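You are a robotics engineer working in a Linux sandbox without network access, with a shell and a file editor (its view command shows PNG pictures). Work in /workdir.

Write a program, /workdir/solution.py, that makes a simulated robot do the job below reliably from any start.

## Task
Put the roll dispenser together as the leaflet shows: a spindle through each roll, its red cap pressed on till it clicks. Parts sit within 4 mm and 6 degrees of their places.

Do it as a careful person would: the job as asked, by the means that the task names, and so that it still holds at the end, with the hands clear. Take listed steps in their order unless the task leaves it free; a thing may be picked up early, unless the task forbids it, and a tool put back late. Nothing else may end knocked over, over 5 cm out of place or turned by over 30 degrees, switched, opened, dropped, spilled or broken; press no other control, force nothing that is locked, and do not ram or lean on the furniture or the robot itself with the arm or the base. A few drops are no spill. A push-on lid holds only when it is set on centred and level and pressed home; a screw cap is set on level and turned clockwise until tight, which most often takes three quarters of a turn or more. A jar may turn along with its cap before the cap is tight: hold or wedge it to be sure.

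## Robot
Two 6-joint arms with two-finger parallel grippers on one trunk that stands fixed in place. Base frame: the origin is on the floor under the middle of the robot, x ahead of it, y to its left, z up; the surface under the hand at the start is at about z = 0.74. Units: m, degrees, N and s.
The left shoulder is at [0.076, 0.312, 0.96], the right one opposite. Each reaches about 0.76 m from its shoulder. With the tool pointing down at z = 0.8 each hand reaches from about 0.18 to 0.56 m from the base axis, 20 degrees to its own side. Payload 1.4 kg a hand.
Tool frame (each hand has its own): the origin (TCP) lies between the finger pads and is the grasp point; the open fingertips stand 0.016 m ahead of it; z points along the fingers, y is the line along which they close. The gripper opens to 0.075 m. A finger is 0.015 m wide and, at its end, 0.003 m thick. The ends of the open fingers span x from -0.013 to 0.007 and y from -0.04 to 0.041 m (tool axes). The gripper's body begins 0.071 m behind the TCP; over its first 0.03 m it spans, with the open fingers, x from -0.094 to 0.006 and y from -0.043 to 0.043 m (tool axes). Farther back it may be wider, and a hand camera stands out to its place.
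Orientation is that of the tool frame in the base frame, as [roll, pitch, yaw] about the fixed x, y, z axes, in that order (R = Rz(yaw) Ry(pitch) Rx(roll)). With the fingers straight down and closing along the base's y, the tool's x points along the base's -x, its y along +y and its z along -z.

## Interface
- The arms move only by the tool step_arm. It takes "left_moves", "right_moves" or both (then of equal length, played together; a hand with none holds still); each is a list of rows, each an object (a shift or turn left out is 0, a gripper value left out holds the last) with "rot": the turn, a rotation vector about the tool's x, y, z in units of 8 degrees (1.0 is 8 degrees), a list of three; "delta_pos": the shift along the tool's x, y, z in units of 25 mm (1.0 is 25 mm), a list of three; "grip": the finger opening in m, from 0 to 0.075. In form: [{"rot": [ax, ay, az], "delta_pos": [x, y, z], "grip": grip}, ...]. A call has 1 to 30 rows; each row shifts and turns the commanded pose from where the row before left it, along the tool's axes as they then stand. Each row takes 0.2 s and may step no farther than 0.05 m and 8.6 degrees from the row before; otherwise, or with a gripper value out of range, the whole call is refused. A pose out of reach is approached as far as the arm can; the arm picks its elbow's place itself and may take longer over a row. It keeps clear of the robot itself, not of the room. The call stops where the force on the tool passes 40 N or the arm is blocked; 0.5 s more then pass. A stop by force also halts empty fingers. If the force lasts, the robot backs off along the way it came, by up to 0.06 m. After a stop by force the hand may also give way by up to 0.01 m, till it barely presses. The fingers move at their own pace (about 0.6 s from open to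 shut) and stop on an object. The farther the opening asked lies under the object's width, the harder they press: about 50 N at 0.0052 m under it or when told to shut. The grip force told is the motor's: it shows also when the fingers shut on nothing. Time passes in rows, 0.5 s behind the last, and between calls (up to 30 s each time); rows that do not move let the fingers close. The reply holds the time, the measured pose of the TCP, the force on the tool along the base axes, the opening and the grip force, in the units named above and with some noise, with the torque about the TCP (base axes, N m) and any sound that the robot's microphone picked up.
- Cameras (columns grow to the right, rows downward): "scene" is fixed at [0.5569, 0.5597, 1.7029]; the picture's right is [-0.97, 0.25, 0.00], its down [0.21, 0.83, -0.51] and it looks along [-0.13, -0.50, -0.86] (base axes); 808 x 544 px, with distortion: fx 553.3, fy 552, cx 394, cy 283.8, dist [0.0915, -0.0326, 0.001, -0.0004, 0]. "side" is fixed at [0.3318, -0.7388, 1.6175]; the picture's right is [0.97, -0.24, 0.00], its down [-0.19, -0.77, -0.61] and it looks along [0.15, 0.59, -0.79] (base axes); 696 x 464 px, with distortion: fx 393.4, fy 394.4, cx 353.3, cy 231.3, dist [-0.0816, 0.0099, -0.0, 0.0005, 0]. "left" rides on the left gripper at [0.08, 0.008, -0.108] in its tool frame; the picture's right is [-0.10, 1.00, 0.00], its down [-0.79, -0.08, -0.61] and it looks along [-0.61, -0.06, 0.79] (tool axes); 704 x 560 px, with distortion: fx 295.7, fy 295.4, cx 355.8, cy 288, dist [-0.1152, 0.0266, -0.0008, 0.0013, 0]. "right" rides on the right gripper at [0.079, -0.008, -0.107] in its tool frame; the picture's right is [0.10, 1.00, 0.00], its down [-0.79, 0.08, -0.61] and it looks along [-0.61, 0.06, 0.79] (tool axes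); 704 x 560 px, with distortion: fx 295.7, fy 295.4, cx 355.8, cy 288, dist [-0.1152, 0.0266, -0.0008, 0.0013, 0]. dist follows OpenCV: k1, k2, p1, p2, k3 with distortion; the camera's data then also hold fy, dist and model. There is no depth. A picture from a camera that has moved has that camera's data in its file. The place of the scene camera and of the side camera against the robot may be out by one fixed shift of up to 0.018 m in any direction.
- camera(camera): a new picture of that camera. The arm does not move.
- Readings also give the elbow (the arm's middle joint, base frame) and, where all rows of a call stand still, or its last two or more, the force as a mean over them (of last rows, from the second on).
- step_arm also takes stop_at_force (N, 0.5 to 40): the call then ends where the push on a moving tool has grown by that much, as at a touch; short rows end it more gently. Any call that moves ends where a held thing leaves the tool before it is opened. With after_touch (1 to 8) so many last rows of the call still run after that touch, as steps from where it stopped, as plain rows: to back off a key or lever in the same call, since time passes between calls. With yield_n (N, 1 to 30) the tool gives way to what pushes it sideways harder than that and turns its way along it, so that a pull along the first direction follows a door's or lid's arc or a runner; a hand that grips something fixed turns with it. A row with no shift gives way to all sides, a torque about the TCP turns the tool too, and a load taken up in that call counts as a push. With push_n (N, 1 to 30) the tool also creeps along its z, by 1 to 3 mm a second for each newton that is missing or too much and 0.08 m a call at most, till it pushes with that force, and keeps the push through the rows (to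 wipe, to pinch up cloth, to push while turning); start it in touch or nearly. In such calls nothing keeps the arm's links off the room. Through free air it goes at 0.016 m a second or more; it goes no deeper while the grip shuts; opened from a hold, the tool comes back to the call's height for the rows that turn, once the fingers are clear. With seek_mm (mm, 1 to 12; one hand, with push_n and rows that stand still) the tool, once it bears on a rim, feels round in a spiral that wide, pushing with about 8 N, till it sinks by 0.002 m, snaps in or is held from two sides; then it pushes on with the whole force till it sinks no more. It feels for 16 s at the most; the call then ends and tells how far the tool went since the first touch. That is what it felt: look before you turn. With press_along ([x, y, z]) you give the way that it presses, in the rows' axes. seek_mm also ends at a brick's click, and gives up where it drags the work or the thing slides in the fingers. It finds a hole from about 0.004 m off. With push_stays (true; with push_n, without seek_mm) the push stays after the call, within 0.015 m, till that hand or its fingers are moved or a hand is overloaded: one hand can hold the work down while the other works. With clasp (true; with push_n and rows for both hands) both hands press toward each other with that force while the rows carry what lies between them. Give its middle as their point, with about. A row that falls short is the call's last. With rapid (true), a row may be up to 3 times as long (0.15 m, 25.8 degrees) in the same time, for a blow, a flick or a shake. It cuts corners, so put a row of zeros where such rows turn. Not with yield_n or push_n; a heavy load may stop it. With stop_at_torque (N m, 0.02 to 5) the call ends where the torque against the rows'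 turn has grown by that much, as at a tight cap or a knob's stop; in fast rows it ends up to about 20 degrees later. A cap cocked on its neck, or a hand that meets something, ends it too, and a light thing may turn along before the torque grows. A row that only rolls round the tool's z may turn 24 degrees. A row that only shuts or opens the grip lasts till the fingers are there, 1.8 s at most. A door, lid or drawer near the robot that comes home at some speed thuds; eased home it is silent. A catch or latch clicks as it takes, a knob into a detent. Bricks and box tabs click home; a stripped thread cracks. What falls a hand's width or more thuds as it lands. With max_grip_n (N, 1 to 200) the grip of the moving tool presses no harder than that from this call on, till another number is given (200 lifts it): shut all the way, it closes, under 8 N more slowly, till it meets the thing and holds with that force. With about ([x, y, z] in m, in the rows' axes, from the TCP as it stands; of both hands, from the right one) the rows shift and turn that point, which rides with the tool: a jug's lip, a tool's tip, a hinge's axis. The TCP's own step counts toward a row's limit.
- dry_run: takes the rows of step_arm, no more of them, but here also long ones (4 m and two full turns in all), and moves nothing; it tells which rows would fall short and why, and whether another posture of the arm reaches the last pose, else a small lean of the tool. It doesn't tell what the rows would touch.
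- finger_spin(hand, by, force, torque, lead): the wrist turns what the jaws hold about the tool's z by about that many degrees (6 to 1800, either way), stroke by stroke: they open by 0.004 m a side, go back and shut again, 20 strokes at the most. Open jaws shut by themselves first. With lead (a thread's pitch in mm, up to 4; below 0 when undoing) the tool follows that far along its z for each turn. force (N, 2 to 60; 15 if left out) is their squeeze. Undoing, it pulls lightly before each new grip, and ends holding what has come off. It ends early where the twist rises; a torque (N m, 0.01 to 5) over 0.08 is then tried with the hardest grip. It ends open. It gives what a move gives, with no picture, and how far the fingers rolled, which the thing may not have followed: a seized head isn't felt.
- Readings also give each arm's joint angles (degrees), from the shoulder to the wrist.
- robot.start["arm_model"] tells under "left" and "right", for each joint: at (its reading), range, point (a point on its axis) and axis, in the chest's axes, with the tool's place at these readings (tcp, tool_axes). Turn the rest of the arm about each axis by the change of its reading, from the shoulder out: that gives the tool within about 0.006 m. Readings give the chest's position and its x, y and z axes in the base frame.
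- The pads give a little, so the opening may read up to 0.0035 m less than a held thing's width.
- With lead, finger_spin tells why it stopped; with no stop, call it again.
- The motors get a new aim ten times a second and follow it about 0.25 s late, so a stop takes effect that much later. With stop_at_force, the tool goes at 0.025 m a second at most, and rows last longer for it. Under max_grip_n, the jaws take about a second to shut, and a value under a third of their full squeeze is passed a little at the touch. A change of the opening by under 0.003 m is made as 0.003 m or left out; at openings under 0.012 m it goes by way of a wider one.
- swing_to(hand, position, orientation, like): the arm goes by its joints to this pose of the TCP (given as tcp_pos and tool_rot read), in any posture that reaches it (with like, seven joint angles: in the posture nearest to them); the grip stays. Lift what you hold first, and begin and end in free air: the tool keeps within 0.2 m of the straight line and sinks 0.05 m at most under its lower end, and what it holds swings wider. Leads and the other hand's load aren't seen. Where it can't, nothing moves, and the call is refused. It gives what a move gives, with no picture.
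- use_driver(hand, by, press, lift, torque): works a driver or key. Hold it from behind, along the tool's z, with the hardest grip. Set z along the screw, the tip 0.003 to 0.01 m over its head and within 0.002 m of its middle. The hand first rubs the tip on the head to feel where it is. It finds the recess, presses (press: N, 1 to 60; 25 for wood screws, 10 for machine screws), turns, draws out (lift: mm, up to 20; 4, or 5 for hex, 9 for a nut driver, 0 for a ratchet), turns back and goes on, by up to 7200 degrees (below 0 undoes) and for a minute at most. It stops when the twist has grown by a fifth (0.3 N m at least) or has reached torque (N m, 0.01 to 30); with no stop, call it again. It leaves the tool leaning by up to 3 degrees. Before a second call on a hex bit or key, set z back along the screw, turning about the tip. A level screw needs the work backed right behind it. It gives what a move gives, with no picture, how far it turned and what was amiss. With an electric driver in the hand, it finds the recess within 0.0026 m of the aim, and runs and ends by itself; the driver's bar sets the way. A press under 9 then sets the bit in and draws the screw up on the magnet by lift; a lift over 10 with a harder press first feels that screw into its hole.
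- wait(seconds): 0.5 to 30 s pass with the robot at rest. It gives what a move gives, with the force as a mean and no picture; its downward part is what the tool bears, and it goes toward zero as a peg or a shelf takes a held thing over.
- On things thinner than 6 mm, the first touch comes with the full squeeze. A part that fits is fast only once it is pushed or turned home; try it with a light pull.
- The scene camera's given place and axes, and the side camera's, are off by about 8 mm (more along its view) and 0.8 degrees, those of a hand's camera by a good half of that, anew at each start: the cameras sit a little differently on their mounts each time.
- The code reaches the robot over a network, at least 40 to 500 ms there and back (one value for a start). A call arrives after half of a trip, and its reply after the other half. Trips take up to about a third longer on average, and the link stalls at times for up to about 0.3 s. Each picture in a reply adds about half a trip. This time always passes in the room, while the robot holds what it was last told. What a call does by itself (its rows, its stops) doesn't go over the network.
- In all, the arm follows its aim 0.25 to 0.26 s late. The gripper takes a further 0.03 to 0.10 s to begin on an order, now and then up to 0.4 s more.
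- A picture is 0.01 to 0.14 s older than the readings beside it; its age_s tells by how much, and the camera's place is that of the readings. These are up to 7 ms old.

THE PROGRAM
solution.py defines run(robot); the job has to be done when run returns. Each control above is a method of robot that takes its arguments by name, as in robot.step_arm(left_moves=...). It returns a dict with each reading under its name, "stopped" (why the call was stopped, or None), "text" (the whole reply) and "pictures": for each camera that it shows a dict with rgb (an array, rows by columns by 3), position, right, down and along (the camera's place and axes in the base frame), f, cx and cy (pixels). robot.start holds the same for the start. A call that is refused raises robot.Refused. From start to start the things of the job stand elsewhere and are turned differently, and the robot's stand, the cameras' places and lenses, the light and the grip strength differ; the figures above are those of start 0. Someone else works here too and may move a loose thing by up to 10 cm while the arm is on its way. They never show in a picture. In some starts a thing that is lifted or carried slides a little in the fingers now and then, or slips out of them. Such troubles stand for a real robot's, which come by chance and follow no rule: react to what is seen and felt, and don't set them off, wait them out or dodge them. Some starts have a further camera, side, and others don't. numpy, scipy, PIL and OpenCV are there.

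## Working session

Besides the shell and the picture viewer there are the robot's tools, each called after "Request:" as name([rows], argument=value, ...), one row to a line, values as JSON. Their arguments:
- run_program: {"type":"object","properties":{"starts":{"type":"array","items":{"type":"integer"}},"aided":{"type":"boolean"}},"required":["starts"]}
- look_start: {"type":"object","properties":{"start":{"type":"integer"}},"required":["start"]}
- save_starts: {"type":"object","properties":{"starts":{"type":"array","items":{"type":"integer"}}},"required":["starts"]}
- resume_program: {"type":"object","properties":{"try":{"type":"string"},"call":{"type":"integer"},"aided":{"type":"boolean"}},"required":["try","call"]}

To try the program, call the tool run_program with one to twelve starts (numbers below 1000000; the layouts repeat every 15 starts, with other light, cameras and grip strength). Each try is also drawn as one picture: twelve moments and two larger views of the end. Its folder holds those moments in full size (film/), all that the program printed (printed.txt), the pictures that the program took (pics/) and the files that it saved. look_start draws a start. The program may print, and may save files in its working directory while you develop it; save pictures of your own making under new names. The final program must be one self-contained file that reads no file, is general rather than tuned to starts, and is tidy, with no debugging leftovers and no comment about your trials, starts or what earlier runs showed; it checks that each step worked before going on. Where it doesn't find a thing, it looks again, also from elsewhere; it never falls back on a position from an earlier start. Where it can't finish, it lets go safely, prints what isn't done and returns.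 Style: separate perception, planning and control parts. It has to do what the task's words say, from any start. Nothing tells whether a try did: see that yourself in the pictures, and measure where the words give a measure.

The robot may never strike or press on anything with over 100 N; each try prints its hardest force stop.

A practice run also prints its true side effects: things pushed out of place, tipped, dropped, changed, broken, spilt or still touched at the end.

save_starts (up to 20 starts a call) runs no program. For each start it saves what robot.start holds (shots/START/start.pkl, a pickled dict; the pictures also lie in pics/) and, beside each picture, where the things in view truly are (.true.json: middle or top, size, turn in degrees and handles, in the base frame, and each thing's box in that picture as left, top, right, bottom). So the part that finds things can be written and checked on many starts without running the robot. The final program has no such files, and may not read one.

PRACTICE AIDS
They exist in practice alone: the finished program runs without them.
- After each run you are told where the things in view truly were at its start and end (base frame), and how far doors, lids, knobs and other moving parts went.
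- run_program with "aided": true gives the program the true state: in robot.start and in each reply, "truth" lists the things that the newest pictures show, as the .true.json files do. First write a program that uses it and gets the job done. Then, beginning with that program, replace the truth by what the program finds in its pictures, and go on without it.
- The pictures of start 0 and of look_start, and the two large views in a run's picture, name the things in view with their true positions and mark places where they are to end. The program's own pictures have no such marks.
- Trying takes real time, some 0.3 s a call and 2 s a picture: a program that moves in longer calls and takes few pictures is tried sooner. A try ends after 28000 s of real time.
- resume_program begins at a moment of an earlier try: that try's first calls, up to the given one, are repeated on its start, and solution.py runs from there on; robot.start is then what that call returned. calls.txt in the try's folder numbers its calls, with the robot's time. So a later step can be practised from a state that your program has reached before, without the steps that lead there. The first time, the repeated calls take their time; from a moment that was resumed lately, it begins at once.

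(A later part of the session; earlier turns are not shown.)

```bash
cd /workdir && cat src/f_eyes.py
```

```text
# ======================================================================================
# Perception: finding and following the things
# ======================================================================================
# Things that look like no other, and so can show where a camera stands.
LANDMARKS = ('frame', *ROLLS, 'bar')
# Parts of these larger things can be taken for the thing, so they have to be found first.
MISTAKABLE = {'white roll': ['frame'], 'bar': ['frame', 'rest'], **dict.fromkeys(SPINDLES, ['frame', 'rest', 'bar'])}
SEARCH_YAWS = {'leaflet': range(-140, -39, 2), **dict.fromkeys(('rest', *SPINDLES), range(0, 360, 4)),
               **dict.fromkeys(('frame', 'bar', *ROLLS), range(0, 180, 4)), **dict.fromkeys(CAPS, range(0, 180, 10))}


class Sweep:
    """Searches the whole table, as one picture shows it, for a shape's colours."""
    STEP = 0.004
    XS, YS = np.arange(0.0, 1.1, STEP), np.arange(-1.1, 1.1, STEP)
    GRID = np.stack(np.meshgrid(XS, YS, [0.0], indexing='ij'), -1).reshape(-1, 3)

    def __init__(self, view, camera):
        self.view, self.to_camera, self.pixels = view, inverse(camera), {}
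        blue = (self.layer(TABLE, BLUE) > 0).reshape(len(self.XS), -1).astype(np.uint8)
        top = self.GRID[cv2.morphologyEx(blue, cv2.MORPH_OPEN, np.ones((7, 7), np.uint8)).ravel() > 0, :2]
        self.low, self.high = (top.min(0), top.max(0)) if len(top) else (np.zeros(2), np.ones(2))
        low, high = np.maximum(self.low - 0.1, (0.12, -0.95)), np.minimum(self.high + 0.1, (0.9, 0.95))
        self.spots = np.flatnonzero(((self.GRID[:, :2] > low) & (self.GRID[:, :2] < high)).all(1))

    def layer(self, height, colour):
        """A plan of the colour at this height: 0.5 where it shows, -0.5 where not, 0 where hidden."""
        height = TABLE + round((height - TABLE) / 0.006) * 0.006
        if height not in self.pixels:
            self.pixels[height] = self.view.index(self.view.project(apply(self.to_camera, self.GRID + EZ * height)))
        return ((self.view.colours[colour] - 0.5) * self.view.open)[self.pixels[height]]

    def offsets(self, points, yaw):
        cells = np.round(points @ turn(EZ * yaw).T / self.STEP).astype(int)
        return cells[:, 0] * len(self.YS) + cells[:, 1]

    @staticmethod
    def mean(layer, spots, offsets):
        return layer.take(spots + offsets[:, None], mode='clip').mean(0)

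    def candidates(self, shape, lie, yaws, count=6):
        patches = [(apply(lie, points), colour) for points, colour in shape.patches]
        layers = [self.layer(points[:, 2].mean(), colour) for points, colour in patches]
        corners = apply(lie, np.vstack(shape.corners))
        low, high, main = corners.min(0) - 0.007, corners.max(0) + 0.007, patches[0][1]
        shares = lattice(*[np.linspace(0, 1, 7)] * 2, [0])
        ring = low + shares[(shares[:, :2] % 1 == 0).any(1)] * (high - low)
        around = np.minimum(self.layer(TABLE, main), self.layer(min(high[2] - 0.007, TABLE + 0.05), main))
        size = (high - low)[:2]
        stride = 2 if size.min() > 0.05 else 1
        spots = self.spots[(self.spots % len(self.YS) % stride == 0) & (self.spots // len(self.YS) % stride == 0)]
        found = []
        for yaw in yaws:
            offsets = [self.offsets(points, yaw) for points, _ in patches]
            left = spots
            for pair in offsets[0][[[1, -2], [2, -1]]]:
                left = left[self.mean(layers[0], left, pair) > 0.1]
            inside = np.mean([self.mean(layer, left, o) for layer, o in zip(layers, offsets)], 0)
            score = 2 * inside if patches[-1][1] == BLUE else inside - self.mean(around, left, self.offsets(ring, yaw))
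            found += [(score[k], left[k], yaw) for k in np.argsort(-score)[:30] if score[k] > 0.3]
        chosen = []
        for score, spot, yaw in sorted(found, reverse=True):
            if len(chosen) < count and all(norm(self.GRID[spot] - p) > np.clip(0.4 * size.min(), 0.025, 0.05) for p, _ in chosen):
                chosen.append((self.GRID[spot], yaw))
        return [flat_pose(*p, yaw) @ lie for p, yaw in chosen]


class Eyes:
    """Brings each new picture into the belief."""

    def __init__(self, belief):
        self.belief = belief
        self.given_mount, self.table_tone, self.calibrated = {}, {}, set()

    def see(self, name, picture, tool=None, wanted=()):
        """Follows the known things, searches for the others, and returns those that it saw.

        A thing that is wanted or should show, but isn't seen at its place, is searched for, too.
        """
        belief, camera = self.belief, f'camera {name}'
        self.place_camera(name, picture, tool)
        view = View(picture, self.table_tone.get(name))
        self.table_tone[name] = view.table_tone
        if name in HANDS and name not in self.calibrated and not belief.load(name):
            self.calibrate(name, view)
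        self.cover_robot(view, camera)
        before = belief.snapshot()
        seen, amiss = self.follow_all(view, camera, wanted)
        if self.is_astray(seen, amiss):
            belief.restore(before)
            belief.loosen(*((f'joints {name}', np.eye(6) * (1.5 * DEG) ** 2) if name in HANDS else (camera, spread(6, 0.6))))
            seen, amiss = self.follow_all(view, camera, wanted)
            if self.is_astray(seen, amiss):
                belief.restore(before)
                return set()
        if belief.known() and min(self.doubt(thing, camera) for thing in belief.known()) > 0.015:
            return seen
        sweep = Sweep(view, belief.pose(camera))
        for thing in THINGS:
            sought = thing not in belief.parent or thing in amiss and belief.parent[thing] in (None, 'rest')
            if sought and self.search(thing, sweep, camera):
                seen.add(thing)
        if name == 'scene':
            belief.table_top = sweep.low, sweep.high
        for cap in seen.intersection(CAPS):
            if belief.parent[cap] is None:
                self.tell_ends(cap, view, camera)
        return seen

    def place_camera(self, name, picture, tool):
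        belief, camera = self.belief, f'camera {name}'
        axes = np.c_[picture['right'], picture['down'], picture['along']]
        given = pose(picture['position'], Rotation.from_matrix(axes).as_matrix())
        if name not in HANDS:
            if not belief.knows(camera):
                belief.put(camera, None, given, spread(10, 0.8))
        elif name in self.given_mount:
            belief.set_reading(name, given @ inverse(self.given_mount[name]))
        else:
            self.given_mount[name] = inverse(tool) @ given
            belief.put(camera, name, self.given_mount[name], spread(4.5, 0.4))

    def calibrate(self, hand, view):
        belief, camera = self.belief, f'camera {hand}'
        sighting = Fitter(view, FingerEdges(belief.opening[hand])).fit(*belief.expected(hand, camera), spread(0.3, 0.3))
        if sighting and sighting.matched > 0.7:
            belief.learn(hand, camera, sighting)
            self.calibrated.add(hand)

    def cover_robot(self, view, camera):
        belief = self.belief
        to_camera = inverse(belief.pose(camera))
        for corners in mount_shape().corners:
            view.cover(apply(to_camera, lattice(*np.linspace(corners.min(0), corners.max(0), 8).T)))
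        for hand in HANDS:
            own = camera == f'camera {hand}'
            for corners in belief.gripper(hand).corners[:-1 if own else None]:
                points = np.vstack([corners, (corners[:, None] + corners).reshape(-1, 3) / 2])
                view.cover(apply(to_camera @ belief.pose(hand), points))
            if not own:
                centres, radii = belief.balls(hand)
                balls = apply(to_camera, centres[:, None] + radii[:, None, None] * unit(lattice(*[(-1, 0, 1)] * 3)))
                for pair in zip(balls, balls[1:]):
                    view.cover(np.vstack(pair))

    def fitter(self, thing, view, camera):
        belief = self.belief
        to_camera = inverse(belief.pose(camera))
        others = [(belief.shapes[name], to_camera @ belief.pose(name)) for name in belief.known() if name != thing]
        return Fitter(view, belief.shapes[thing], others)

    def doubt(self, thing, camera):
        return np.sqrt(np.trace(self.belief.expected(thing, camera)[1][:3, :3]))

    def follow_all(self, view, camera, wanted):
        """Returns the things that were seen, and those that should have been."""
        belief, seen = self.belief, set()
        things = [thing for thing in belief.known() if self.is_in_view(thing, view, camera)]
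        due = [thing for thing in things if thing != 'rest' and (thing in wanted or self.should_show(thing, view, camera))]

        def rank(thing):
            if thing not in LANDMARKS:
                return 1 + (thing in ('leaflet', 'rest'))
            sighting = self.doubt(thing, camera) > 0.01 and self.sight(thing, view, camera, np.zeros((6, 6)), True)
            return -sighting.matched ** 2 * sighting.share * (1.5 if thing == 'frame' else 1) if sighting else 0
        things.sort(key=rank)
        for may_have_moved, thing in itertools.product((False, True), things):
            if thing not in seen and belief.knows(thing) and (seen or thing in LANDMARKS or self.doubt(thing, camera) < 0.012):
                if self.follow(thing, view, camera, may_have_moved):
                    seen.add(thing)
        return seen, set(due) - seen

    @staticmethod
    def is_astray(seen, amiss):
        """Where most things fail to show, the camera's place is wrong rather than theirs."""
        return len(amiss & {*ROLLS, *CAPS}) > max(1, len(seen & {'frame', *ROLLS, *CAPS}))

    def is_in_view(self, thing, view, camera):
        belief = self.belief
        if belief.parent[thing] in HANDS:
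            return thing not in SPINDLES or camera != f'camera {belief.parent[thing]}'
        points = np.vstack([points for points, _ in belief.shapes[thing].patches])
        return view.shows(view.project(apply(belief.relative(thing, camera)[0], points))).any()

    def sight(self, thing, view, camera, play, strict):
        """A believable sighting of a known thing that has this much play on its parent, or None."""
        belief = self.belief
        expected, cov = belief.expected(thing, camera)
        axes = twist_turn((inverse(belief.pose(camera)) @ belief.pose(belief.parent[thing]))[:3, :3])
        sighting = self.fitter(thing, view, camera).fit(expected, cov + axes @ play @ axes.T, self.floor(thing))
        return sighting if self.believable(sighting, strict) else None

    def follow(self, thing, view, camera, may_have_moved):
        belief = self.belief
        play = belief.play(thing, may_have_moved)
        sighting = self.sight(thing, view, camera, play, may_have_moved or self.doubt(thing, camera) > 0.01)
        if sighting is None:
            if may_have_moved and belief.parent[thing] not in HANDS and thing != 'rest' and self.is_gone(thing, view, camera):
                belief.forget(thing)
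            return False
        belief.loosen(thing, play)
        if belief.surprise(thing, camera, sighting) > 22:
            belief.loosen(thing, -play)
            return False
        belief.learn(thing, camera, sighting)
        return True

    @staticmethod
    def believable(sighting, strict):
        if sighting is None or sighting.coloured < (0.35 if sighting.matched > 0.8 else 0.55):
            return False
        if strict:
            return sighting.matched > 0.64 and sighting.count >= 30 and sighting.share > 0.4
        return sighting.matched > 0.5 and sighting.count >= 20

    @staticmethod
    def floor(thing):
        """The least error of a sighting; the leaflet's sheet is only roughly known."""
        return spread(6, 1.5) if thing == 'leaflet' else spread(0.25, 0.1)

    def should_show(self, thing, view, camera):
        points = apply(self.belief.relative(thing, camera)[0], self.belief.shapes[thing].patches[0][0])
        return self.fitter(thing, view, camera).in_plain_view(points).mean() > 0.7

    def is_gone(self, thing, view, camera):
        """Whether a thing's place lies in plain view and doesn't show its colour."""
        fitter, (expected, cov) = self.fitter(thing, view, camera), self.belief.expected(thing, camera)
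        deviation = np.sqrt(np.diag(cov)[:3])
        points, colour = fitter.shape.patches[0]
        points = apply(expected, points)
        plain = fitter.in_plain_view(points)
        if norm(deviation) > 0.02 or plain.mean() < 0.5:
            return False
        shifts = lattice((-2, -1, 0, 1, 2), (-2, -1, 0, 1, 2), [0]) * deviation
        return view.suits(view.project(points[plain] + shifts[:, None]), colour).mean(1).max() < 0.45

    def places(self, thing, sweep):
        """Groups of poses at which a thing may lie, the likeliest first."""
        belief = self.belief
        if not all(map(belief.knows, MISTAKABLE.get(thing, ()))):
            return
        lies = [stance(thing)]
        if thing in SPINDLES:
            yield from ([T] for T in belief.pose('rest') @ REST_SLOTS if not self.is_taken(thing, T))
            lies.append(pose(EZ * TABLE) @ REST_SLOTS[1])
        quarters = 4 if thing in ('frame', *CAPS) else 1
        for k, lie in enumerate(lies):
            for place in sweep.candidates(self.sought_shape(thing), lie, np.array(SEARCH_YAWS[thing]) * DEG):
                if not self.is_taken(thing, place, on_table=k == 0):
                    yield [nudged(place, np.r_[0, 0, 0, EZ * quarter * np.pi / 2]) for quarter in range(quarters)]

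    def sought_shape(self, thing):
        """The rest is searched for once, while the spindles still lie on it."""
        return rest_shape(True) if thing == 'rest' else self.belief.shapes[thing]

    def search(self, thing, sweep, camera):
        belief, before = self.belief, self.belief.snapshot()
        for group in self.places(thing, sweep):
            found = [self.try_place(thing, T, sweep.view, camera) for T in group]
            if any(found):
                sighting, T = max(filter(None, found), key=lambda entry: entry[0].evidence)
                belief.forget(thing)
                belief.put(thing, None, T, lying(60, 30))
                belief.learn(thing, camera, sighting)
                for spindle, slot in zip(SPINDLES, REST_SLOTS) if thing == 'rest' else ():
                    belief.put(spindle, 'rest', slot, spread((2, 0.7, 0.7), 0.3))
                return True
        belief.restore(before)
        return False

    def try_place(self, thing, T, view, camera):
        """A good sighting near a pose on the table, and that pose bettered; or None."""
        belief = self.belief
        for _ in range(2):
            belief.put(thing, None, T, lying(8, 20 if thing in CAPS else 5))
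            fitter = Fitter(view, self.sought_shape(thing), self.fitter(thing, view, camera).others)
            sighting = fitter.fit(*self.around(thing, camera), self.floor(thing))
            if sighting is None or sighting.matched < 0.35:
                return None
            seen = belief.pose(camera) @ sighting.pose
            T = nudged(T, twist_between(T, seen) * (1, 1, 0, 0, 0, 1))
            least = 0.64 if thing in ('frame', 'rest') else 0.7
            if self.believable(sighting, True) and sighting.matched > least and sighting.matched * sighting.share > 0.42:
                whole = thing not in SPINDLES or fitter.shows_patch(sighting.pose, 1)
                return (sighting, T) if whole and not self.is_taken(thing, seen) else None
        return None

    def around(self, thing, camera):
        """The pose to fit a candidate from: its place in the picture is known, its tilt and distance less so."""
        expected, cov = self.belief.expected(thing, camera)
        ray = unit(expected[:3, 3])
        across = np.c_[np.eye(3) - np.outer(ray, ray), np.zeros((3, 3))]
        cov = cov - cov @ across.T @ np.linalg.solve(across @ cov @ across.T + np.eye(3) * 0.008 ** 2, across @ cov)
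        return expected, cov

    def is_taken(self, thing, T, on_table=False):
        """Whether another thing fills that place."""
        belief = self.belief
        points = apply(T, belief.shapes[thing].patches[0][0])
        others = [name for name in belief.known() if thing not in (name, belief.parent[name]) and (on_table or name != 'rest')]
        return any((belief.shapes[name].distance(apply(inverse(belief.pose(name)), points)) < 0.006).mean() > 0.4
                   for name in others)

    def tell_ends(self, cap, view, camera):
        """The bore is darker than the rim round it; the closed end is even."""
        belief = self.belief
        T = belief.relative(cap, camera)[0]
        slant = -unit(T[:3, 3]) @ T[:3, 0]
        bore_size = abs(slant) * 0.012 * view.focus[0] / T[2, 3]
        ring = np.array([turn(EX * angle) @ EY for angle in np.arange(12) * np.pi / 6])
        middle, rim = (apply(T, EX * np.sign(slant) * CAP_HALF + ring * radius) for radius in (0.002, 0.01))
        if bore_size > 3.5 and self.fitter(cap, view, camera).in_plain_view(middle).all():
            ratio = np.median(view.redness(view.project(middle))) / np.median(view.redness(view.project(rim)))
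            vote = (ramp(ratio, 0.85, 0.72) - 0.7 * ramp(ratio, 0.86, 0.94)) * ramp(bore_size, 3, 8)
            belief.mouth_votes[cap] += vote * np.sign(slant)
            if belief.mouth_votes[cap] < 0:
                belief.mouth_votes[cap] *= -1
                belief.local[cap] = belief.local[cap] @ HALF_TURN
```

```bash
cd /workdir && cat src/g_plan.py
```

```text
# ======================================================================================
# Planning: clearance and ways through the air
# ======================================================================================
FAR = 0.03


@functools.lru_cache(maxsize=None)
def hand_skin():
    """Points on the shut hand, the way that each goes as it opens, and the margin that each keeps."""
    shape = gripper_shape(20)
    fine, coarse = shape.skin(5 * MM), shape.skin(16 * MM)
    points = np.vstack([fine[fine[:, 2] > -0.025], coarse[coarse[:, 2] <= -0.025]])
    points = np.vstack([points[shape.distance(points) > -1 * MM], WRIST_IN_TOOL])
    way = np.outer(np.sign(points[:, 1]) * (points[:, 2] > -0.06), EY / 2)
    return points - 0.02 * way, way, np.r_[0.007 * ramp(-points[:-1, 2], 0.0, 0.07), 0.055]


@functools.lru_cache(maxsize=None)
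def thing_skin(shape):
    return shape.skin(0.016 if min(shape.high - shape.low) > 0.05 else 0.01)


class Space:
    """The table, the known things and the other arm, as obstacles for one hand."""

    def __init__(self, belief, hand, skip=(), other_arm=True):
        self.belief, self.hand = belief, hand
        solids = [(belief.shapes[name], belief.pose(name), 0.015 if name == 'leaflet' else 0.0)
                  for name in belief.known() if name not in skip and belief.parent[name] != hand]
        solids.append((mount_shape(), np.eye(4), 0.0))
        self.balls = belief.balls(OTHER[hand]) if other_arm else None
        if other_arm:
            solids.append((belief.gripper(OTHER[hand]), belief.pose(OTHER[hand]), 0.008))
        self.solids = [(shape, inverse(T), margin) for shape, T, margin in solids]
        boxes = np.reshape([apply(T, lattice(*zip(s.low - margin, s.high + margin))) for s, T, margin in solids], (-1, 8, 3))
        self.lows, self.highs = boxes.min(1), boxes.max(1)

    def gaps(self, poses, points, margins=0.0, table=1.0, far=FAR):
        """For each pose, how far its points stay from everything (far at most); table scales the height."""
        poses = np.reshape(poses, (-1, 4, 4))
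        world = poses[:, :3, :3] @ points.T + poses[:, :3, 3:]
        margins = np.broadcast_to(margins, len(points))
        gaps = np.minimum((world[:, 2] - TABLE - margins).min(1) * table, far)
        low, high = world - margins - far, world + margins + far
        overlap = (low.min((0, 2)) < self.highs) & (high.max((0, 2)) > self.lows)
        for k in np.flatnonzero(overlap.all(1)):
            shape, back, margin = self.solids[k]
            near = ((low < self.highs[k, :, None]) & (high > self.lows[k, :, None])).all(1) & (gaps[:, None] > 0)
            which, point = np.nonzero(near)
            if len(which):
                np.minimum.at(gaps, which, shape.distance(apply(back, world[which, :, point])) - margins[point] - margin)
        if self.balls:
            centres, radii = self.balls
            for k in np.flatnonzero(norm(np.clip(centres, low.min((0, 2)), high.max((0, 2))) - centres, axis=1) < radii):
                gaps = np.minimum(gaps, (norm(world - centres[k, :, None], axis=1) - margins).min(1) - radii[k] - 0.01)
        return gaps

    def hand_gaps(self, tools, opening, table=1.0, far=FAR):
        points, way, margins = hand_skin()
        return self.gaps(tools, points + opening * way, margins, table, far)

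    def moving_gaps(self, joints, opening):
        """The same at these joint angles, for the hand, what it holds, and its arm against the other one."""
        belief, load = self.belief, self.belief.load(self.hand)
        tools = np.array([belief.tool_at(self.hand, q) for q in joints])
        gaps = self.hand_gaps(tools, opening)
        if load:
            gaps = np.minimum(gaps, self.gaps(tools @ belief.local[load], thing_skin(belief.shapes[load])))
        others = np.vstack([self.balls[0], apply(belief.pose(OTHER[self.hand]), [(-0.044, 0, -0.08), (0.06, 0, -0.11)])])
        arms = np.array([belief.balls(self.hand, q)[0] for q in joints])
        return np.minimum(gaps, norm(arms[:, :, None] - others, axis=3).min((1, 2)) - 0.1)


def joint_line(a, b, step=4 * DEG):
    return np.linspace(a, b, int(np.abs((b - a) * (1.3, 1.3, 1, 1, 1, 0.7)).max() / step) + 2)[1:]


def plan_way(belief, hand, goal, opening):
    """Joint angles to go through toward the goal, over the things; None if there is no clear way."""
    space, start = Space(belief, hand), belief.joints(hand)

    def raised(q, angle):
        q = q + np.array([0, -1.2, 0.2, 1, 0, 0]) * angle * DEG
        q[3] = min(q[3], JOINT_HIGH[3] - 3 * DEG + belief.local[f'joints {hand}'][3])
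        return q
    ends, best = space.moving_gaps([start, goal], opening), (-np.inf, None)
    if ends[1] < min(ends[0], 0):
        return None
    for up, down in sorted(itertools.product((0, 6, 14, 26), repeat=2), key=sum):
        corners = [start] + [raised(q, angle) for q, angle in ((start, up), (goal, down)) if angle] + [goal]
        way = np.vstack([joint_line(a, b) for a, b in zip(corners, corners[1:])])
        steps = np.arange(len(way))
        needed = np.minimum(np.minimum(ends[0] + 2 * MM * steps, ends[1] + 2 * MM * steps[::-1]) - 3 * MM, 0.025)
        found = space.moving_gaps(way, opening)
        if (found >= needed).all():
            return corners[1:]
        if (found >= np.minimum(needed, 0.008)).all() and (found - needed).min() > best[0]:
            best = (found - needed).min(), corners[1:]
    return best[1]


def plan_view(belief, hands, targets, rays, distances):
    """A hand and a pose of its tool from which its camera sees the targets, the first along one of the rays."""
    rolls = np.array([turn(EZ * roll * DEG) for roll in range(0, 360, 20)])
    aims = np.array([facing(unit((u, v, 1))).T for u, v in ((0, -0.5), (0, -0.25), (0.5, -0.45), (-0.5, -0.45))])
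    turns = (np.array([facing(ray) for ray in rays])[:, None, None] @ rolls[:, None] @ aims).reshape(len(rays), -1, 3, 3)
    cameras = np.tile(np.eye(4), (len(distances), *turns.shape[:2], 1, 1))
    cameras[..., :3, :3] = turns
    cameras[..., :3, 3] = targets[0] - np.multiply.outer(distances, rays)[:, :, None]
    cameras = cameras.reshape(-1, 4, 4)
    points = (targets - cameras[:, None, :3, 3]) @ cameras[:, :3, :3]
    u, v = np.abs(points[..., 0] / points[..., 2]), points[..., 1] / points[..., 2]
    hidden = (points[..., 2] < 0.05) | (u > 1.05) | (v < -0.9) | (v > np.maximum(u - 0.5, -0.2))
    entries = []
    for hand in hands:
        tools = cameras @ inverse(belief.local[f'camera {hand}'])
        q, room = belief.joints_for(hand, tools)
        costs = 6 * hidden.mean(1) + 2 * ramp(room, 12 * DEG, 2 * DEG) + 0.5 * norm(q - belief.joints(hand), axis=1)
        order = [k for k in np.argsort(costs) if room[k] > 2 * DEG][:60]
        if order:
            gaps = Space(belief, hand, other_arm=False).hand_gaps(tools[order], OPEN)
            entries += [(costs[k], hand, tools[k]) for k, gap in zip(order, gaps) if gap > 0.025]
    return min(entries, key=lambda entry: entry[0])[1:] if entries else None


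def facing(ray):
    """A rotation that turns z into the ray."""
    side = unit(np.cross(ray, EX if abs(ray[0]) < 0.8 else EY))
    return np.c_[side, np.cross(ray, side), ray]


def downward(azimuths, tilts):
    """Rays that slant down by these tilts from the vertical, toward these azimuths."""
    return np.array([turn(EZ * azimuth) @ turn(EY * -tilt * DEG) @ -EZ for azimuth in azimuths for tilt in tilts])


# ======================================================================================
# Planning: grasps
# ======================================================================================
def grasp_pose(along, pitch, flip, depth):
    """The tool in the frame of a long thing that it takes from above; the pitch leans it toward +x."""
    R = turn(EY * pitch) @ turn(EZ * np.pi * flip) @ TOOL_DOWN
    return pose(EX * along - R[:, 2] * depth, R)


def backed(tool, distance):
    """The tool drawn back along its fingers."""
    return tool @ pose(EZ * -distance)


HOVER = 0.065
# One end of a transfer: its choices, each a row of poses of the thing (the first is where the fingers
# close or open), what each choice costs, the fingers' opening, and what may be touched.
Station = namedtuple('Station', 'places costs opening skip')
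Grasps = namedtuple('Grasps', 'poses costs')
Choice = namedtuple('Choice', 'cost hand grasp picks')


def tools_at(station, grasps):
    """Tool poses by grasp, choice and step; the last two steps lead away along the fingers."""
    tools = station.places @ np.reshape(grasps, (-1, 1, 1, 4, 4))
    return np.concatenate([tools, backed(tools[:, :, :1], 0.03), backed(tools[:, :, :1], HOVER)], 2)


def reach_costs(belief, hand, tools, leeway):
    room = belief.joints_for(hand, tools)[1].min(-1) + leeway * 2.5 * DEG
    return np.where(room > 2 * DEG, 2 * ramp(room, 10 * DEG, 2 * DEG) ** 2, np.inf)


def cheapest(space, station, tools, costs, limit, leeway):
    """The cost and number of the station's best choice, with its clearance counted in."""
    best, order = (np.inf, None), np.argsort(costs)
    for batch in np.split(order, range(6, len(order), 6)):
        batch = batch[costs[batch] < min(limit, best[0] - 0.5)]
        if not len(batch):
            break
        gaps = space.hand_gaps(tools[batch, 0], station.opening, 2.5, 0.008) + leeway * 2 * MM
        for k, gap in sorted(zip(batch, gaps), key=lambda entry: costs[entry[0]] + narrowness(entry[1])):
            if costs[k] + narrowness(gap) < min(limit, best[0]):
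                gap = min(gap, space.hand_gaps(tools[k, 1:], station.opening, 2.5, 0.008).min() + leeway * 2 * MM)
                best = min(best, (costs[k] + narrowness(gap), k), key=lambda entry: entry[0])
    return best


def narrowness(gap):
    return 3 * ramp(gap, 6.5 * MM, 1.5 * MM) ** 2 if gap > 1.5 * MM else np.inf


def choose_grasp(belief, hands, grasps, stations, leeway=False, enough=8):
    """The hand, the grasp and the choice at each station that cost the least together, or None.

    With leeway, the margins that a first plan keeps may be used up.
    """
    entries, best = [], Choice(np.inf, None, None, None)
    tools = [tools_at(station, grasps.poses) for station in stations]
    for hand in hands:
        costs = [station.costs + reach_costs(belief, hand, T, leeway) for station, T in zip(stations, tools)]
        spaces = [Space(belief, hand, station.skip, other_arm=False) for station in stations]
        bounds = grasps.costs + sum(c.min(1) for c in costs)
        entries += [(bounds[g], g, hand, costs, spaces) for g in np.flatnonzero(np.isfinite(bounds))]
    for total, g, hand, costs, spaces in sorted(entries, key=lambda entry: entry[0])[:80]:
        enough -= best.hand is not None
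        if total >= best.cost - 0.1 or enough < 0:
            break
        picks = []
        for station, T, c, space in zip(stations, tools, costs, spaces):
            if total < best.cost:
                total -= c[g].min()
                cost, k = cheapest(space, station, T[g], c[g], best.cost - total, leeway)
                total, picks = total + cost, picks + [k]
        if total < best.cost:
            best = Choice(total, hand, grasps.poses[g], picks)
    return best if best.hand else None


def keep_grasp(belief, hand, grasp, stations):
    return choose_grasp(belief, [hand], Grasps(grasp[None], np.zeros(1)), stations, leeway=True)


def grasps_of(alongs, pitches, depth, along_unit=30):
    """All grasps at these places (mm) and pitches (degrees); those in the middle and upright cost least."""
    table = lattice(alongs, pitches, (0, 1))
    poses = np.array([grasp_pose(along * MM, pitch * DEG, flip, depth) for along, pitch, flip in table])
    return Grasps(poses, (table[:, 0] / along_unit) ** 2 + (table[:, 1] / 30) ** 2)


def round_station(rows, costs, opening, skip, most_lean, lifts=(0,)):
    """Any of these rows of poses, with the hand leaning sideways by up to so many degrees, if need be a little high."""
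    table = lattice(range(len(rows)), np.linspace(-1, 1, 2 * (most_lean // 6) + 1) * most_lean, lifts)
    places = [shifted(np.array(rows[int(k)]) @ spun(EX * lean * DEG), EZ * lift * MM) for k, lean, lift in table]
    costs = np.array(costs)[table[:, 0].astype(int)] + 2 * (table[:, 1] / max(most_lean, 1)) ** 2 + (table[:, 2] / 4) ** 2
    return Station(np.array(places), costs, opening, skip)


def upright_grasp(local):
    """The tool as seen from the round thing in it, rolled about the thing's axis till it stands above."""
    grasp = inverse(local)
    return spun(EX * -np.arctan2(grasp[1, 2], -grasp[2, 2])) @ grasp
```

```bash
cd /workdir && cat src/h_work.py src/i_arms.py
```

```text
# ======================================================================================
# Planning: how each part is held, and where it goes
# ======================================================================================
SPINDLE_HOME, SPINDLE_START, CAP_HOME, CAP_START = 0.004, 0.258, -0.127, -0.152
BAR_SEAT = pose((0, PEG_ROW, PLATE_TOP + 0.011))
ABOVE = 0.05
Hold = namedtuple('Hold', 'width opening force')
HOLDS = {'frame': Hold(0.008, 0.03, 200), 'bar': Hold(0.02, 0.036, 200),
         **dict.fromkeys(ROLLS, Hold(0.044, 0.058, 20)), **dict.fromkeys(SPINDLES + CAPS, Hold(0.027, 0.044, 200))}


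def end_grasps(side, table):
    """Grasps of a knob or cap in which the fingers point toward the frame but stay off its wall."""
    poses = [grasp_pose(side * along * MM, side * pitch * DEG, flip, 0.006) for along, pitch, flip, _ in table]
    return Grasps(np.array(poses), np.array(table)[:, 3])


def wall_grasps():
    """The frame is carried by the tooth of a wall that is nearest to its middle."""
    grasps = grasps_of([0], range(-30, 31, 10), 0.0)
    teeth = [pose((side * 0.109, -0.008, 0.04), turn(EZ * np.pi / 2)) for side in (1, -1)]
    return Grasps(np.vstack([tooth @ grasps.poses for tooth in teeth]), np.tile(grasps.costs, 2))


KNOB_GRASPS = end_grasps(1, [(125.5, 25, 0, 0), (130, 33, 1, 0.3), (124.5, 16, 0, 0.3), (126.5, 33, 0, 0.3), (128, 40, 1, 0.6)])
CAP_GRASPS = end_grasps(-1, [(2, 33, 1, 0), (6, 33, 0, 0.3), (1.5, 25, 1, 0.3), (2.5, 40, 1, 0.3), (4, 40, 0, 0.6)])
# The hands and grasps that fit a part, and the wider choice of grasps that serves to shift it.
FITTING = {'frame': (HANDS, wall_grasps()), 'bar': (HANDS, grasps_of((-25, 0, 25), range(-27, 28, 9), 0.009)),
           **dict.fromkeys(ROLLS, (HANDS, grasps_of(range(-30, 31, 15), range(-36, 37, 9), 0.008))),
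           **dict.fromkeys(SPINDLES, (['right'], KNOB_GRASPS)), **dict.fromkeys(CAPS, (['left'], CAP_GRASPS))}
SHIFTING = {'bar': grasps_of(range(-80, 81, 20), range(-45, 46, 9), 0.009, 40),
            **dict.fromkeys(ROLLS, grasps_of(range(-80, 81, 20), range(-45, 46, 9), 0.008)),
            **dict.fromkeys(SPINDLES, grasps_of([123], range(-36, 37, 9), 0.006, 200)),
            **dict.fromkeys(CAPS, grasps_of([0], range(-45, 46, 9), 0.006))}


def on_axis(cradle, x=0.0, up=0.0):
    """A pose on a cradle's axis, in the frame's own axes."""
    return pose((x, CRADLES[cradle], AXIS_HEIGHT + up))


def spindle_pose(cradle, x, knob_up, tip_up):
    """The same for a spindle whose two ends ride so much above the axis."""
    slope = (knob_up - tip_up) / (KNOB_FACE + SPINDLE_HALF)
    return on_axis(cradle, x, tip_up + slope * SPINDLE_HALF) @ spun(EY * -slope)


def with_tip_moved(spindle, shift):
    """A spindle's pose, swung about its knob."""
    knob = apply(spindle, EX * KNOB_FACE)
    return pose(knob) @ spun(np.cross(shift, EX) / (KNOB_FACE + SPINDLE_HALF)) @ pose(-knob) @ spindle


def pick_station(belief, name):
    """Where a thing lies now; the bar can be taken a little askew, as the jaws then square it."""
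    most_lean = 0 if name == 'frame' else 18 if name == 'bar' else 42
    opening = 0.053 if name in ROLLS and belief.parent[name] == 'frame' else HOLDS[name].opening
    lifts = (0,) if most_lean == 0 else (0, 3, 6, 9) if name in ROLLS else (0, 3, 6) if name == 'bar' else (0, 2, 4)
    return round_station([[levelled(belief.pose(name))]], [0], opening, (), most_lean, lifts)


def seat_station(belief, name, seat):
    """A roll or the bar is lowered onto its seat in the frame, either way round."""
    places = [belief.pose('frame') @ seat @ way_round for way_round in BOTH_WAYS]
    opening, most_lean = (0.027, 0) if name == 'bar' else (0.053, 42)
    return round_station([[T, shifted(T, EZ * ABOVE)] for T in places], [0, 0], opening, (name,), most_lean)


LANE_STOPS = (SPINDLE_HOME, 0.016, 0.041, 0.08, 0.14, 0.19, 0.222, SPINDLE_START)


def lane_station(belief, name, cradle):
    """A spindle's poses from home back to where it sets out; its knob rides high where it has to."""
    frame, rows, costs = belief.pose('frame'), [], []
    space = Space(belief, 'right', (name, 'frame', *ROLLS), other_arm=False)
    for rise in (0, 1, 2):
        knob_ups = np.interp(LANE_STOPS, (0.01, 0.04, 0.16), (0.001, 0.002 + 0.002 * rise, 0.002 + 0.007 * rise))
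        row = [frame @ spindle_pose(cradle, x, up, 0.003) for x, up in zip(LANE_STOPS, knob_ups)]
        rows.append(row + [shifted(row[-1], EZ * 0.03)])
        costs.append(0.3 * rise + narrowness(space.gaps(row, thing_skin(belief.shapes[name])).min()))
    return round_station(rows, costs, 0.042, (name,), 30)


def cap_station(belief, name, cradle):
    places = [belief.pose('frame') @ on_axis(cradle, x, up) for x, up in ((CAP_HOME, 0), (CAP_START, 0), (CAP_START, 0.03))]
    return round_station([places], [0], 0.042, (name, belief.seated(SPINDLES, cradle)), 30)


def plan_hook(belief, name):
    """A hand, and the two poses between which its shut fingers draw a long thing nearer."""
    bar, radius = levelled(belief.pose(name)), belief.shapes[name].high[1] / MM
    bar = bar if bar[:2, 1] @ (bar[:2, 3] - shoulder('left' if bar[1, 3] > 0 else 'right')[:2]) > 0 else bar @ HALF_TURN
    table = lattice((-50, 0, 50), radius + np.arange(8, 33, 4), (-7, -4, -1), range(20, 51, 5), (0, 15, 165, 180, 195, 345))
    poses = [pose(np.array([x, y, z]) * MM) @ pose(R=turn(EX * lean * DEG) @ turn(EZ * spin * DEG) @ TOOL_DOWN)
             @ pose(EZ * -0.016) for x, y, z, lean, spin in table]
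    clear = Space(belief, 'right', other_arm=False).hand_gaps(bar @ poses, 0.0, far=0.008) > 2 * MM
    grasps = Grasps(np.array(poses)[clear], (table[:, 1] / 20 + table[:, 2] / 4 + table[:, 3] / 30)[clear])
    row = [bar @ pose(EY * -way) for way in (0, 0.04, 0.075)]
    choice = choose_grasp(belief, HANDS, grasps, [Station(np.array([row]), np.zeros(1), 0.0, (name,))])
    return choice and (choice.hand, row[0] @ choice.grasp, row[-1] @ choice.grasp)


# ======================================================================================
# Planning: room to work in
# ======================================================================================
# Areas in the frame's own axes (middle, half size): under the frame, at the spindles' way in,
# along all of their lane, and where the caps are pressed on.
FOOTPRINT = (0.0, 0.0), (0.113, 0.104)
GATE = (0.143, 0.016), (0.03, 0.088)
LANE = (0.265, 0.016), (0.152, 0.088)
CAP_SIDE = (-0.185, 0.016), (0.075, 0.088)


def outside(areas, sites, points):
    """How far points stay outside the areas of a frame at one site or at many."""
    local = (points[..., :2] - sites[..., None, :2, 3]) @ sites[..., :2, :2]
    return np.min([(np.abs(local - middle) - half).max(-1) for middle, half in areas], 0)


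def inside_table(belief, points):
    low, high = belief.table_top
    return np.minimum(points[..., :2] - low, high - points[..., :2]).min(-1)


def ground_plan(belief, names):
    points = np.vstack([apply(belief.pose(name), thing_skin(belief.shapes[name])) for name in names] + [np.zeros((1, 3))])
    points = points[points[:, 2] < TABLE + 0.12]
    return points[np.unique(np.round(points[:, :2] / 0.012), axis=0, return_index=True)[1]]


def lying_about(belief, names):
    return [name for name in names if belief.knows(name) and belief.parent[name] is None]


def fixtures(belief):
    """What stays where it is: the leaflet, the rest and the spindles on it."""
    return lying_about(belief, ('leaflet', 'rest')) + belief.children('rest')


def under_frame(belief, sites, name):
    """Whether a loose thing has to go before the frame is set down, for each of the sites."""
    return outside([FOOTPRINT], sites, ground_plan(belief, [name])).min(-1) < 0.03


def in_lanes(belief, sites, name):
    """Whether it lies where the spindles or the caps come in."""
    return (outside([LANE, CAP_SIDE], sites, ground_plan(belief, [name])).min(-1) < 0.015) & (name not in ROLLS)


def loose_things(belief):
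    return lying_about(belief, (*ROLLS, *SPINDLES, *CAPS, 'bar'))


def work_room(belief, sites):
    """For each site of the frame, the least room that the joints have in the work at its two ends."""
    leans = np.array([spun(EX * lean * DEG) for lean in (-20, -10, 0, 10)])
    rooms = []
    for hand, xs, grasps in (('right', (SPINDLE_HOME, SPINDLE_START), KNOB_GRASPS), ('left', (CAP_HOME, CAP_START), CAP_GRASPS)):
        for cradle in (0, 2):
            tools = np.array([on_axis(cradle, x, 0.01) @ leans[:, None] @ grasps.poses[:2] for x in xs])
            room = belief.joints_for(hand, sites[:, None, None, None] @ tools)[1].min(1)
            rooms.append((room - np.array([4, 1.5, 0, 1.5])[:, None] * DEG).max((1, 2)))
    return np.min(rooms, 0)


def standing_costs(belief, sites):
    """What speaks against setting the frame down at each site: the table's edge, fixtures, and things to shift."""
    corners = sites[:, None, :3, :3] @ lattice((-0.113, 0.113), (-0.104, 0.104), [0])[..., None]
    edge = inside_table(belief, corners[..., 0] + sites[:, None, :3, 3]).min(1)
    gap = outside([FOOTPRINT], sites, ground_plan(belief, fixtures(belief))).min(1)
    costs = 2 * ramp(edge, 0.015, -0.01) ** 2 + 3 * ramp(gap, 0.045, 0.015) ** 2
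    return np.where((edge > -0.01) & (gap > 0.015), costs, np.inf)


def site_costs(belief, sites):
    """The same for doing all of the job there."""
    costs = standing_costs(belief, sites)
    possible = np.isfinite(costs)
    sites, fixed = sites[possible], ground_plan(belief, fixtures(belief))
    gate, lane = (outside(areas, sites, fixed).min(1) for areas in ([GATE, CAP_SIDE], [LANE]))
    room = work_room(belief, sites)
    more = 3 * ramp(gate, 0.05, 0.0) ** 2 + ramp(lane, 0.025, 0.0) + 3 * ramp(room, 16 * DEG, 3 * DEG) ** 2
    costs[possible] += np.where((gate > 0) & (room > 3 * DEG), more, np.inf)
    return costs


def best_sites(belief, count=8):
    """Sites at which both hands can do their work, the best first; the frame's own place may be one of them."""
    now = belief.pose('frame')
    table = lattice(range(320, 531, 15), range(-260, 381, 20), range(-125, -64, 5))
    sites = np.array([now] + [flat_pose(x * MM, y * MM, TABLE, yaw * DEG) for x, y, yaw in table])
    costs = site_costs(belief, sites) + np.r_[-1.2, norm(sites[1:, :2, 3] - now[:2, 3], axis=1)]
    sites, costs = sites[np.isfinite(costs)], costs[np.isfinite(costs)]
    for name in loose_things(belief):
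        moved = (sites != now).any((1, 2))
        costs += 0.6 * (moved & under_frame(belief, sites, name)) + 0.3 * in_lanes(belief, sites, name)
    return sites[np.argsort(costs)[:count]]


def frame_station(belief, end):
    """The frame's ways to a site, turning either way, as low as what it passes over allows."""
    start, rows, costs = belief.pose('frame'), [], []
    shifted_first = [name for name in loose_things(belief) if under_frame(belief, end, name)]
    space, skin = Space(belief, 'right', ('frame', *shifted_first), other_arm=False), thing_skin(belief.shapes['frame'])
    for angle in turns_between(start, end):
        way = np.array([nudged(end, np.r_[start[:3, 3] - end[:3, 3], EZ * -angle] * share) for share in np.linspace(0, 1, 10)])
        heights = [height for height in (0.028, 0.075) if space.gaps(shifted(way, EZ * height), skin).min() > 0.012]
        rows.append([end, *shifted(way, EZ * min(heights, default=0))])
        costs.append(10 * min(heights, default=np.inf) + 0.2 * abs(angle))
    return Station(np.array(rows), np.array(costs), HOLDS['frame'].opening, ('frame', *shifted_first))


def turns_between(start, end):
    short = wrap(heading(end) - heading(start))
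    return [short] + [short - np.copysign(2 * np.pi, short)] * bool(abs(short) > 120 * DEG)


def plan_frame_move(belief, end):
    return choose_grasp(belief, *FITTING['frame'], [pick_station(belief, 'frame'), frame_station(belief, end)])


def halfway_sites(belief, site):
    """Sites on the way to the given one, for a turn that is too wide for one grasp."""
    start = belief.pose('frame')
    table = lattice(range(-60, 61, 30), range(-120, 121, 40), turns_between(start, site))
    middle = (start[:2, 3] + site[:2, 3]) / 2
    sites = np.array([flat_pose(*(middle + (x * MM, y * MM)), TABLE, heading(start) + angle / 2) for x, y, angle in table])
    costs = standing_costs(belief, sites) + norm(table[:, :2], axis=1) / 200 + 0.2 * np.abs(table[:, 2])
    costs += 0.6 * sum(under_frame(belief, sites, name) for name in loose_things(belief))
    return [sites[k] for k in np.argsort(costs)[:12] if np.isfinite(costs[k])]


def plan_frame_leg(belief):
    """Where the frame is to be set down next and where it is to end; None if it had best stay."""
    sites = best_sites(belief)
    for site in sites:
        if np.array_equal(site, belief.pose('frame')):
            return None
        if plan_frame_move(belief, site):
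            return site, site
    return next(((end, site) for site in sites[:1] for end in halfway_sites(belief, site) if plan_frame_move(belief, end)), None)


def spot_station(belief, name, sites, count=24):
    """Free spots on the table, clear of the work at the frame's sites, where a thing is easy to take again."""
    shape = belief.shapes[name]
    yaws = range(0, 360, 30)
    spots = np.array([flat_pose(x * MM, y * MM, 0, yaw * DEG)
                      for x, y, yaw in lattice(range(250, 561, 30), range(-600, 601, 30), yaws)]) @ stance(name)
    axis = spots[:, None, :3, 3] + spots[:, None, :3, 0] * np.linspace(shape.low[0], shape.high[0], 9)[:, None]
    others = ground_plan(belief, [other for other in belief.known() if other != name and belief.parent[other] not in HANDS])
    gaps = [cKDTree(others[:, :2]).query(axis[..., :2])[0], inside_table(belief, axis) - 0.01]
    for site in sites:
        gaps.append(outside([FOOTPRINT], site, axis) - 0.015)
        if name not in ROLLS:
            gaps.append(outside([LANE, CAP_SIDE], site, axis))
    gap = np.min(gaps, (0, 2)) - shape.high[1]
    spots, gap = spots[gap > 0.024], gap[gap > 0.024]
    hands, grasps = FITTING[name]
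    tools = spots[:, None] @ grasps.poses[np.argsort(grasps.costs)[:2]]
    room = np.max([belief.joints_for(hand, tools)[1].max(1) for hand in hands], 0)
    costs = 2 * ramp(gap, 0.06, 0.024) ** 2 + 3 * ramp(room, 16 * DEG, 0) ** 2
    costs += 1.5 * norm(spots[:, :2, 3] - belief.pose(name)[:2, 3], axis=1)
    best = [k for yaw in yaws for k in np.argsort(costs + 9 * (spots[:, :2, 0] @ turn(EZ * yaw * DEG)[:2, 0] < 0.99))[:count // 12 + 1]]
    rows = [[spots[k], shifted(spots[k], EZ * ABOVE)] for k in best]
    return round_station(rows, costs[best], HOLDS[name].opening, (name,), 0 if name == 'bar' else 24)
# ======================================================================================
# Control
# ======================================================================================
class Trouble(Exception):
    """A step didn't work; the message says what was seen or felt."""


Push = namedtuple('Push', 'force point')
NO_PUSH = Push(np.zeros(3), np.zeros(3))
TOOL_POINTS = ((0, 0, 0), (0.05, 0, 0), (0, 0.05, 0))


class Arms:
    """Moves the tools to where they truly are to be, and keeps the belief's readings fresh.

    The joints are springs: to bear a load, each motor's aim has to lead its joint by some angle.
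    """
    ROW_TIME, ROW_TURN, ROW_SHIFT = 0.2, 8 * DEG, 0.025

    def __init__(self, robot, belief):
        self.robot, self.belief = robot, belief
        self.push, self.clicks = dict.fromkeys(HANDS, NO_PUSH), 0
        self.take(robot.start)
        self.aim = dict(belief.read_joints)

    def take(self, reply):
        self.reply = reply
        self.clicks += any(word in str(reply.get('heard')) for word in ('snap', 'click'))
        for hand in HANDS:
            self.belief.set_reading(hand, self.reading(hand))
            self.belief.opening[hand] = reply[f'{hand}_width']

    def reading(self, hand):
        R = Rotation.from_euler('xyz', self.reply[f'{hand}_tool_rot'], degrees=True).as_matrix()
        return pose(self.reply[f'{hand}_tcp_pos'], R)

    def push_lead(self, hand, q):
        """The lead that makes the tool exert its push."""
        T, points, axes = chain(q)
        return np.cross(axes, apply(T, self.push[hand].point) - points) @ self.push[hand].force / JOINT_STIFFNESS

    def spare_lead(self, hand):
        """The lead beyond that, which friction and unknown loads take up."""
        q = self.belief.read_joints[hand]
        return self.aim[hand] - q - self.push_lead(hand, q)

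    def aims(self, hand, joints, speed, ease=False):
        """The motors' aims, row by row, that go through these true joint angles; with ease they shed the spare lead."""
        way = np.vstack([self.belief.joints(hand), *joints]) - self.belief.local[f'joints {hand}']
        way = np.vstack([way[0], *(joint_line(a, b, 2 * DEG) for a, b in zip(way, way[1:]))])
        way += [self.push_lead(hand, q) for q in way] + np.outer(np.linspace(1, 1 - ease, len(way)), self.spare_lead(hand))
        way[1:] = np.clip(way[1:], JOINT_LOW + (0, 0, ELBOW_KINK, 0, 0, 0), JOINT_HIGH)
        poses = [chain(q)[0] for q in way]
        twists = np.array([twist_between(a, b) for a, b in zip(poses, poses[1:])])
        shares = np.maximum(norm(twists[:, :3], axis=1) / (speed * self.ROW_TIME),
                            norm(twists[:, 3:], axis=1) / (self.ROW_TURN * min(1, speed / 0.15)))
        clock = np.r_[0, np.cumsum(shares + 1e-9)]
        ticks = np.linspace(0, clock[-1], int(clock[-1]) + 2)[1:]
        return list(np.transpose([np.interp(ticks, clock, q) for q in way.T]))

    def rows(self, hand, aims):
        poses = [chain(q)[0] for q in [self.aim[hand], *aims]]
        steps = [inverse(a) @ b for a, b in zip(poses, poses[1:])]
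        return [{'rot': list(turn_vector(step[:3, :3]) / self.ROW_TURN),
                 'delta_pos': list(step[:3, 3] / self.ROW_SHIFT)} for step in steps]

    def play(self, aims, grips=None, **options):
        """Moves one hand or both through their aims; returns why they were stopped, if they were."""
        count = max(map(len, aims.values()))
        aims = {hand: own + own[-1:] * (count - len(own)) for hand, own in aims.items()}
        for first in range(0, count, 30):
            moves = {f'{hand}_moves': self.rows(hand, own[first:first + 30]) for hand, own in aims.items()}
            for hand, opening in (grips or {}).items():
                moves[f'{hand}_moves'][0]['grip'] = opening
            try:
                self.take(self.robot.step_arm(**moves, **options))
            except self.robot.Refused as refusal:
                raise Trouble(f'a move was refused: {refusal}') from None
            stopped = self.reply['stopped']
            if stopped:
                self.take(self.robot.wait(seconds=1))
            for hand, own in aims.items():
                self.aim[hand] = self.belief.read_joints[hand] if stopped else own[:first + 30][-1]
                self.push[hand] = NO_PUSH if stopped else self.push[hand]
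            self.check_loads()
            if stopped:
                return stopped
        return None

    def check_loads(self):
        for hand in HANDS:
            load = self.belief.load(hand)
            if load and self.belief.opening[hand] < 0.6 * HOLDS[load].width:
                self.belief.forget(load)
                raise Trouble(f'the {load} is no longer in the {hand} hand')

    def joints_for(self, hand, tools):
        joints, room = self.belief.joints_for(hand, tools)
        if np.min(room) < min(self.belief.joints_for(hand, self.belief.pose(hand))[1], 0) - 1.5 * DEG:
            raise Trouble(f'the {hand} hand cannot reach there')
        return joints

    def way_to(self, hand, tool, opening=None):
        return plan_way(self.belief, hand, self.joints_for(hand, tool), max(self.belief.opening[hand], opening or 0))

    def travel(self, hand, way, opening=None, speed=0.22):
        """Goes through the air along a planned way."""
        empty = not self.belief.load(hand)
        stopped = self.play({hand: self.aims(hand, way, speed, empty)}, None if opening is None else {hand: opening})
        if stopped:
            raise Trouble(f'the {hand} hand was stopped on its way: {stopped}')
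        if empty and np.abs(self.spare_lead(hand)).max() > 1.2 * DEG:
            self.aim[hand] = self.belief.read_joints[hand]

    def line(self, hand, *tools, speed=0.08, ease=False):
        """Goes along straight lines through the poses."""
        corners = [self.belief.pose(hand), *tools]
        poses = [T for a, b in zip(corners, corners[1:]) for T in line_of_poses(a, b, 0.01)]
        stopped = self.play({hand: self.aims(hand, self.joints_for(hand, poses), speed, ease)})
        if stopped:
            raise Trouble(f'the {hand} hand was stopped: {stopped}')

    def miss(self, hand, tool, points=TOOL_POINTS):
        """How far the worst of these points of the tool's frame is from where the pose would have it."""
        return norm(apply(self.belief.pose(hand), points) - apply(tool, points), axis=1).max()

    def settle(self, hand, tool, tolerance=1.5 * MM, points=TOOL_POINTS[:1]):
        """Works off what the soft joints fall short by."""
        for _ in range(3):
            if self.miss(hand, tool, points) > tolerance:
                self.line(hand, tool)

    def exert(self, pushes):
        """Changes the hands' pushes (forces in the base frame, at points of the tools) without moving them."""
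        aims = {}
        for hand, push in pushes.items():
            spare, q = self.spare_lead(hand), self.belief.read_joints[hand]
            self.push[hand] = push
            aims[hand] = list(joint_line(self.aim[hand], q + spare + self.push_lead(hand, q), 2 * DEG))
        return self.play(aims)

    def grip(self, hand, opening, force=200):
        self.play({hand: [self.aim[hand]]}, {hand: opening}, max_grip_n=force)
        return self.belief.opening[hand]
```

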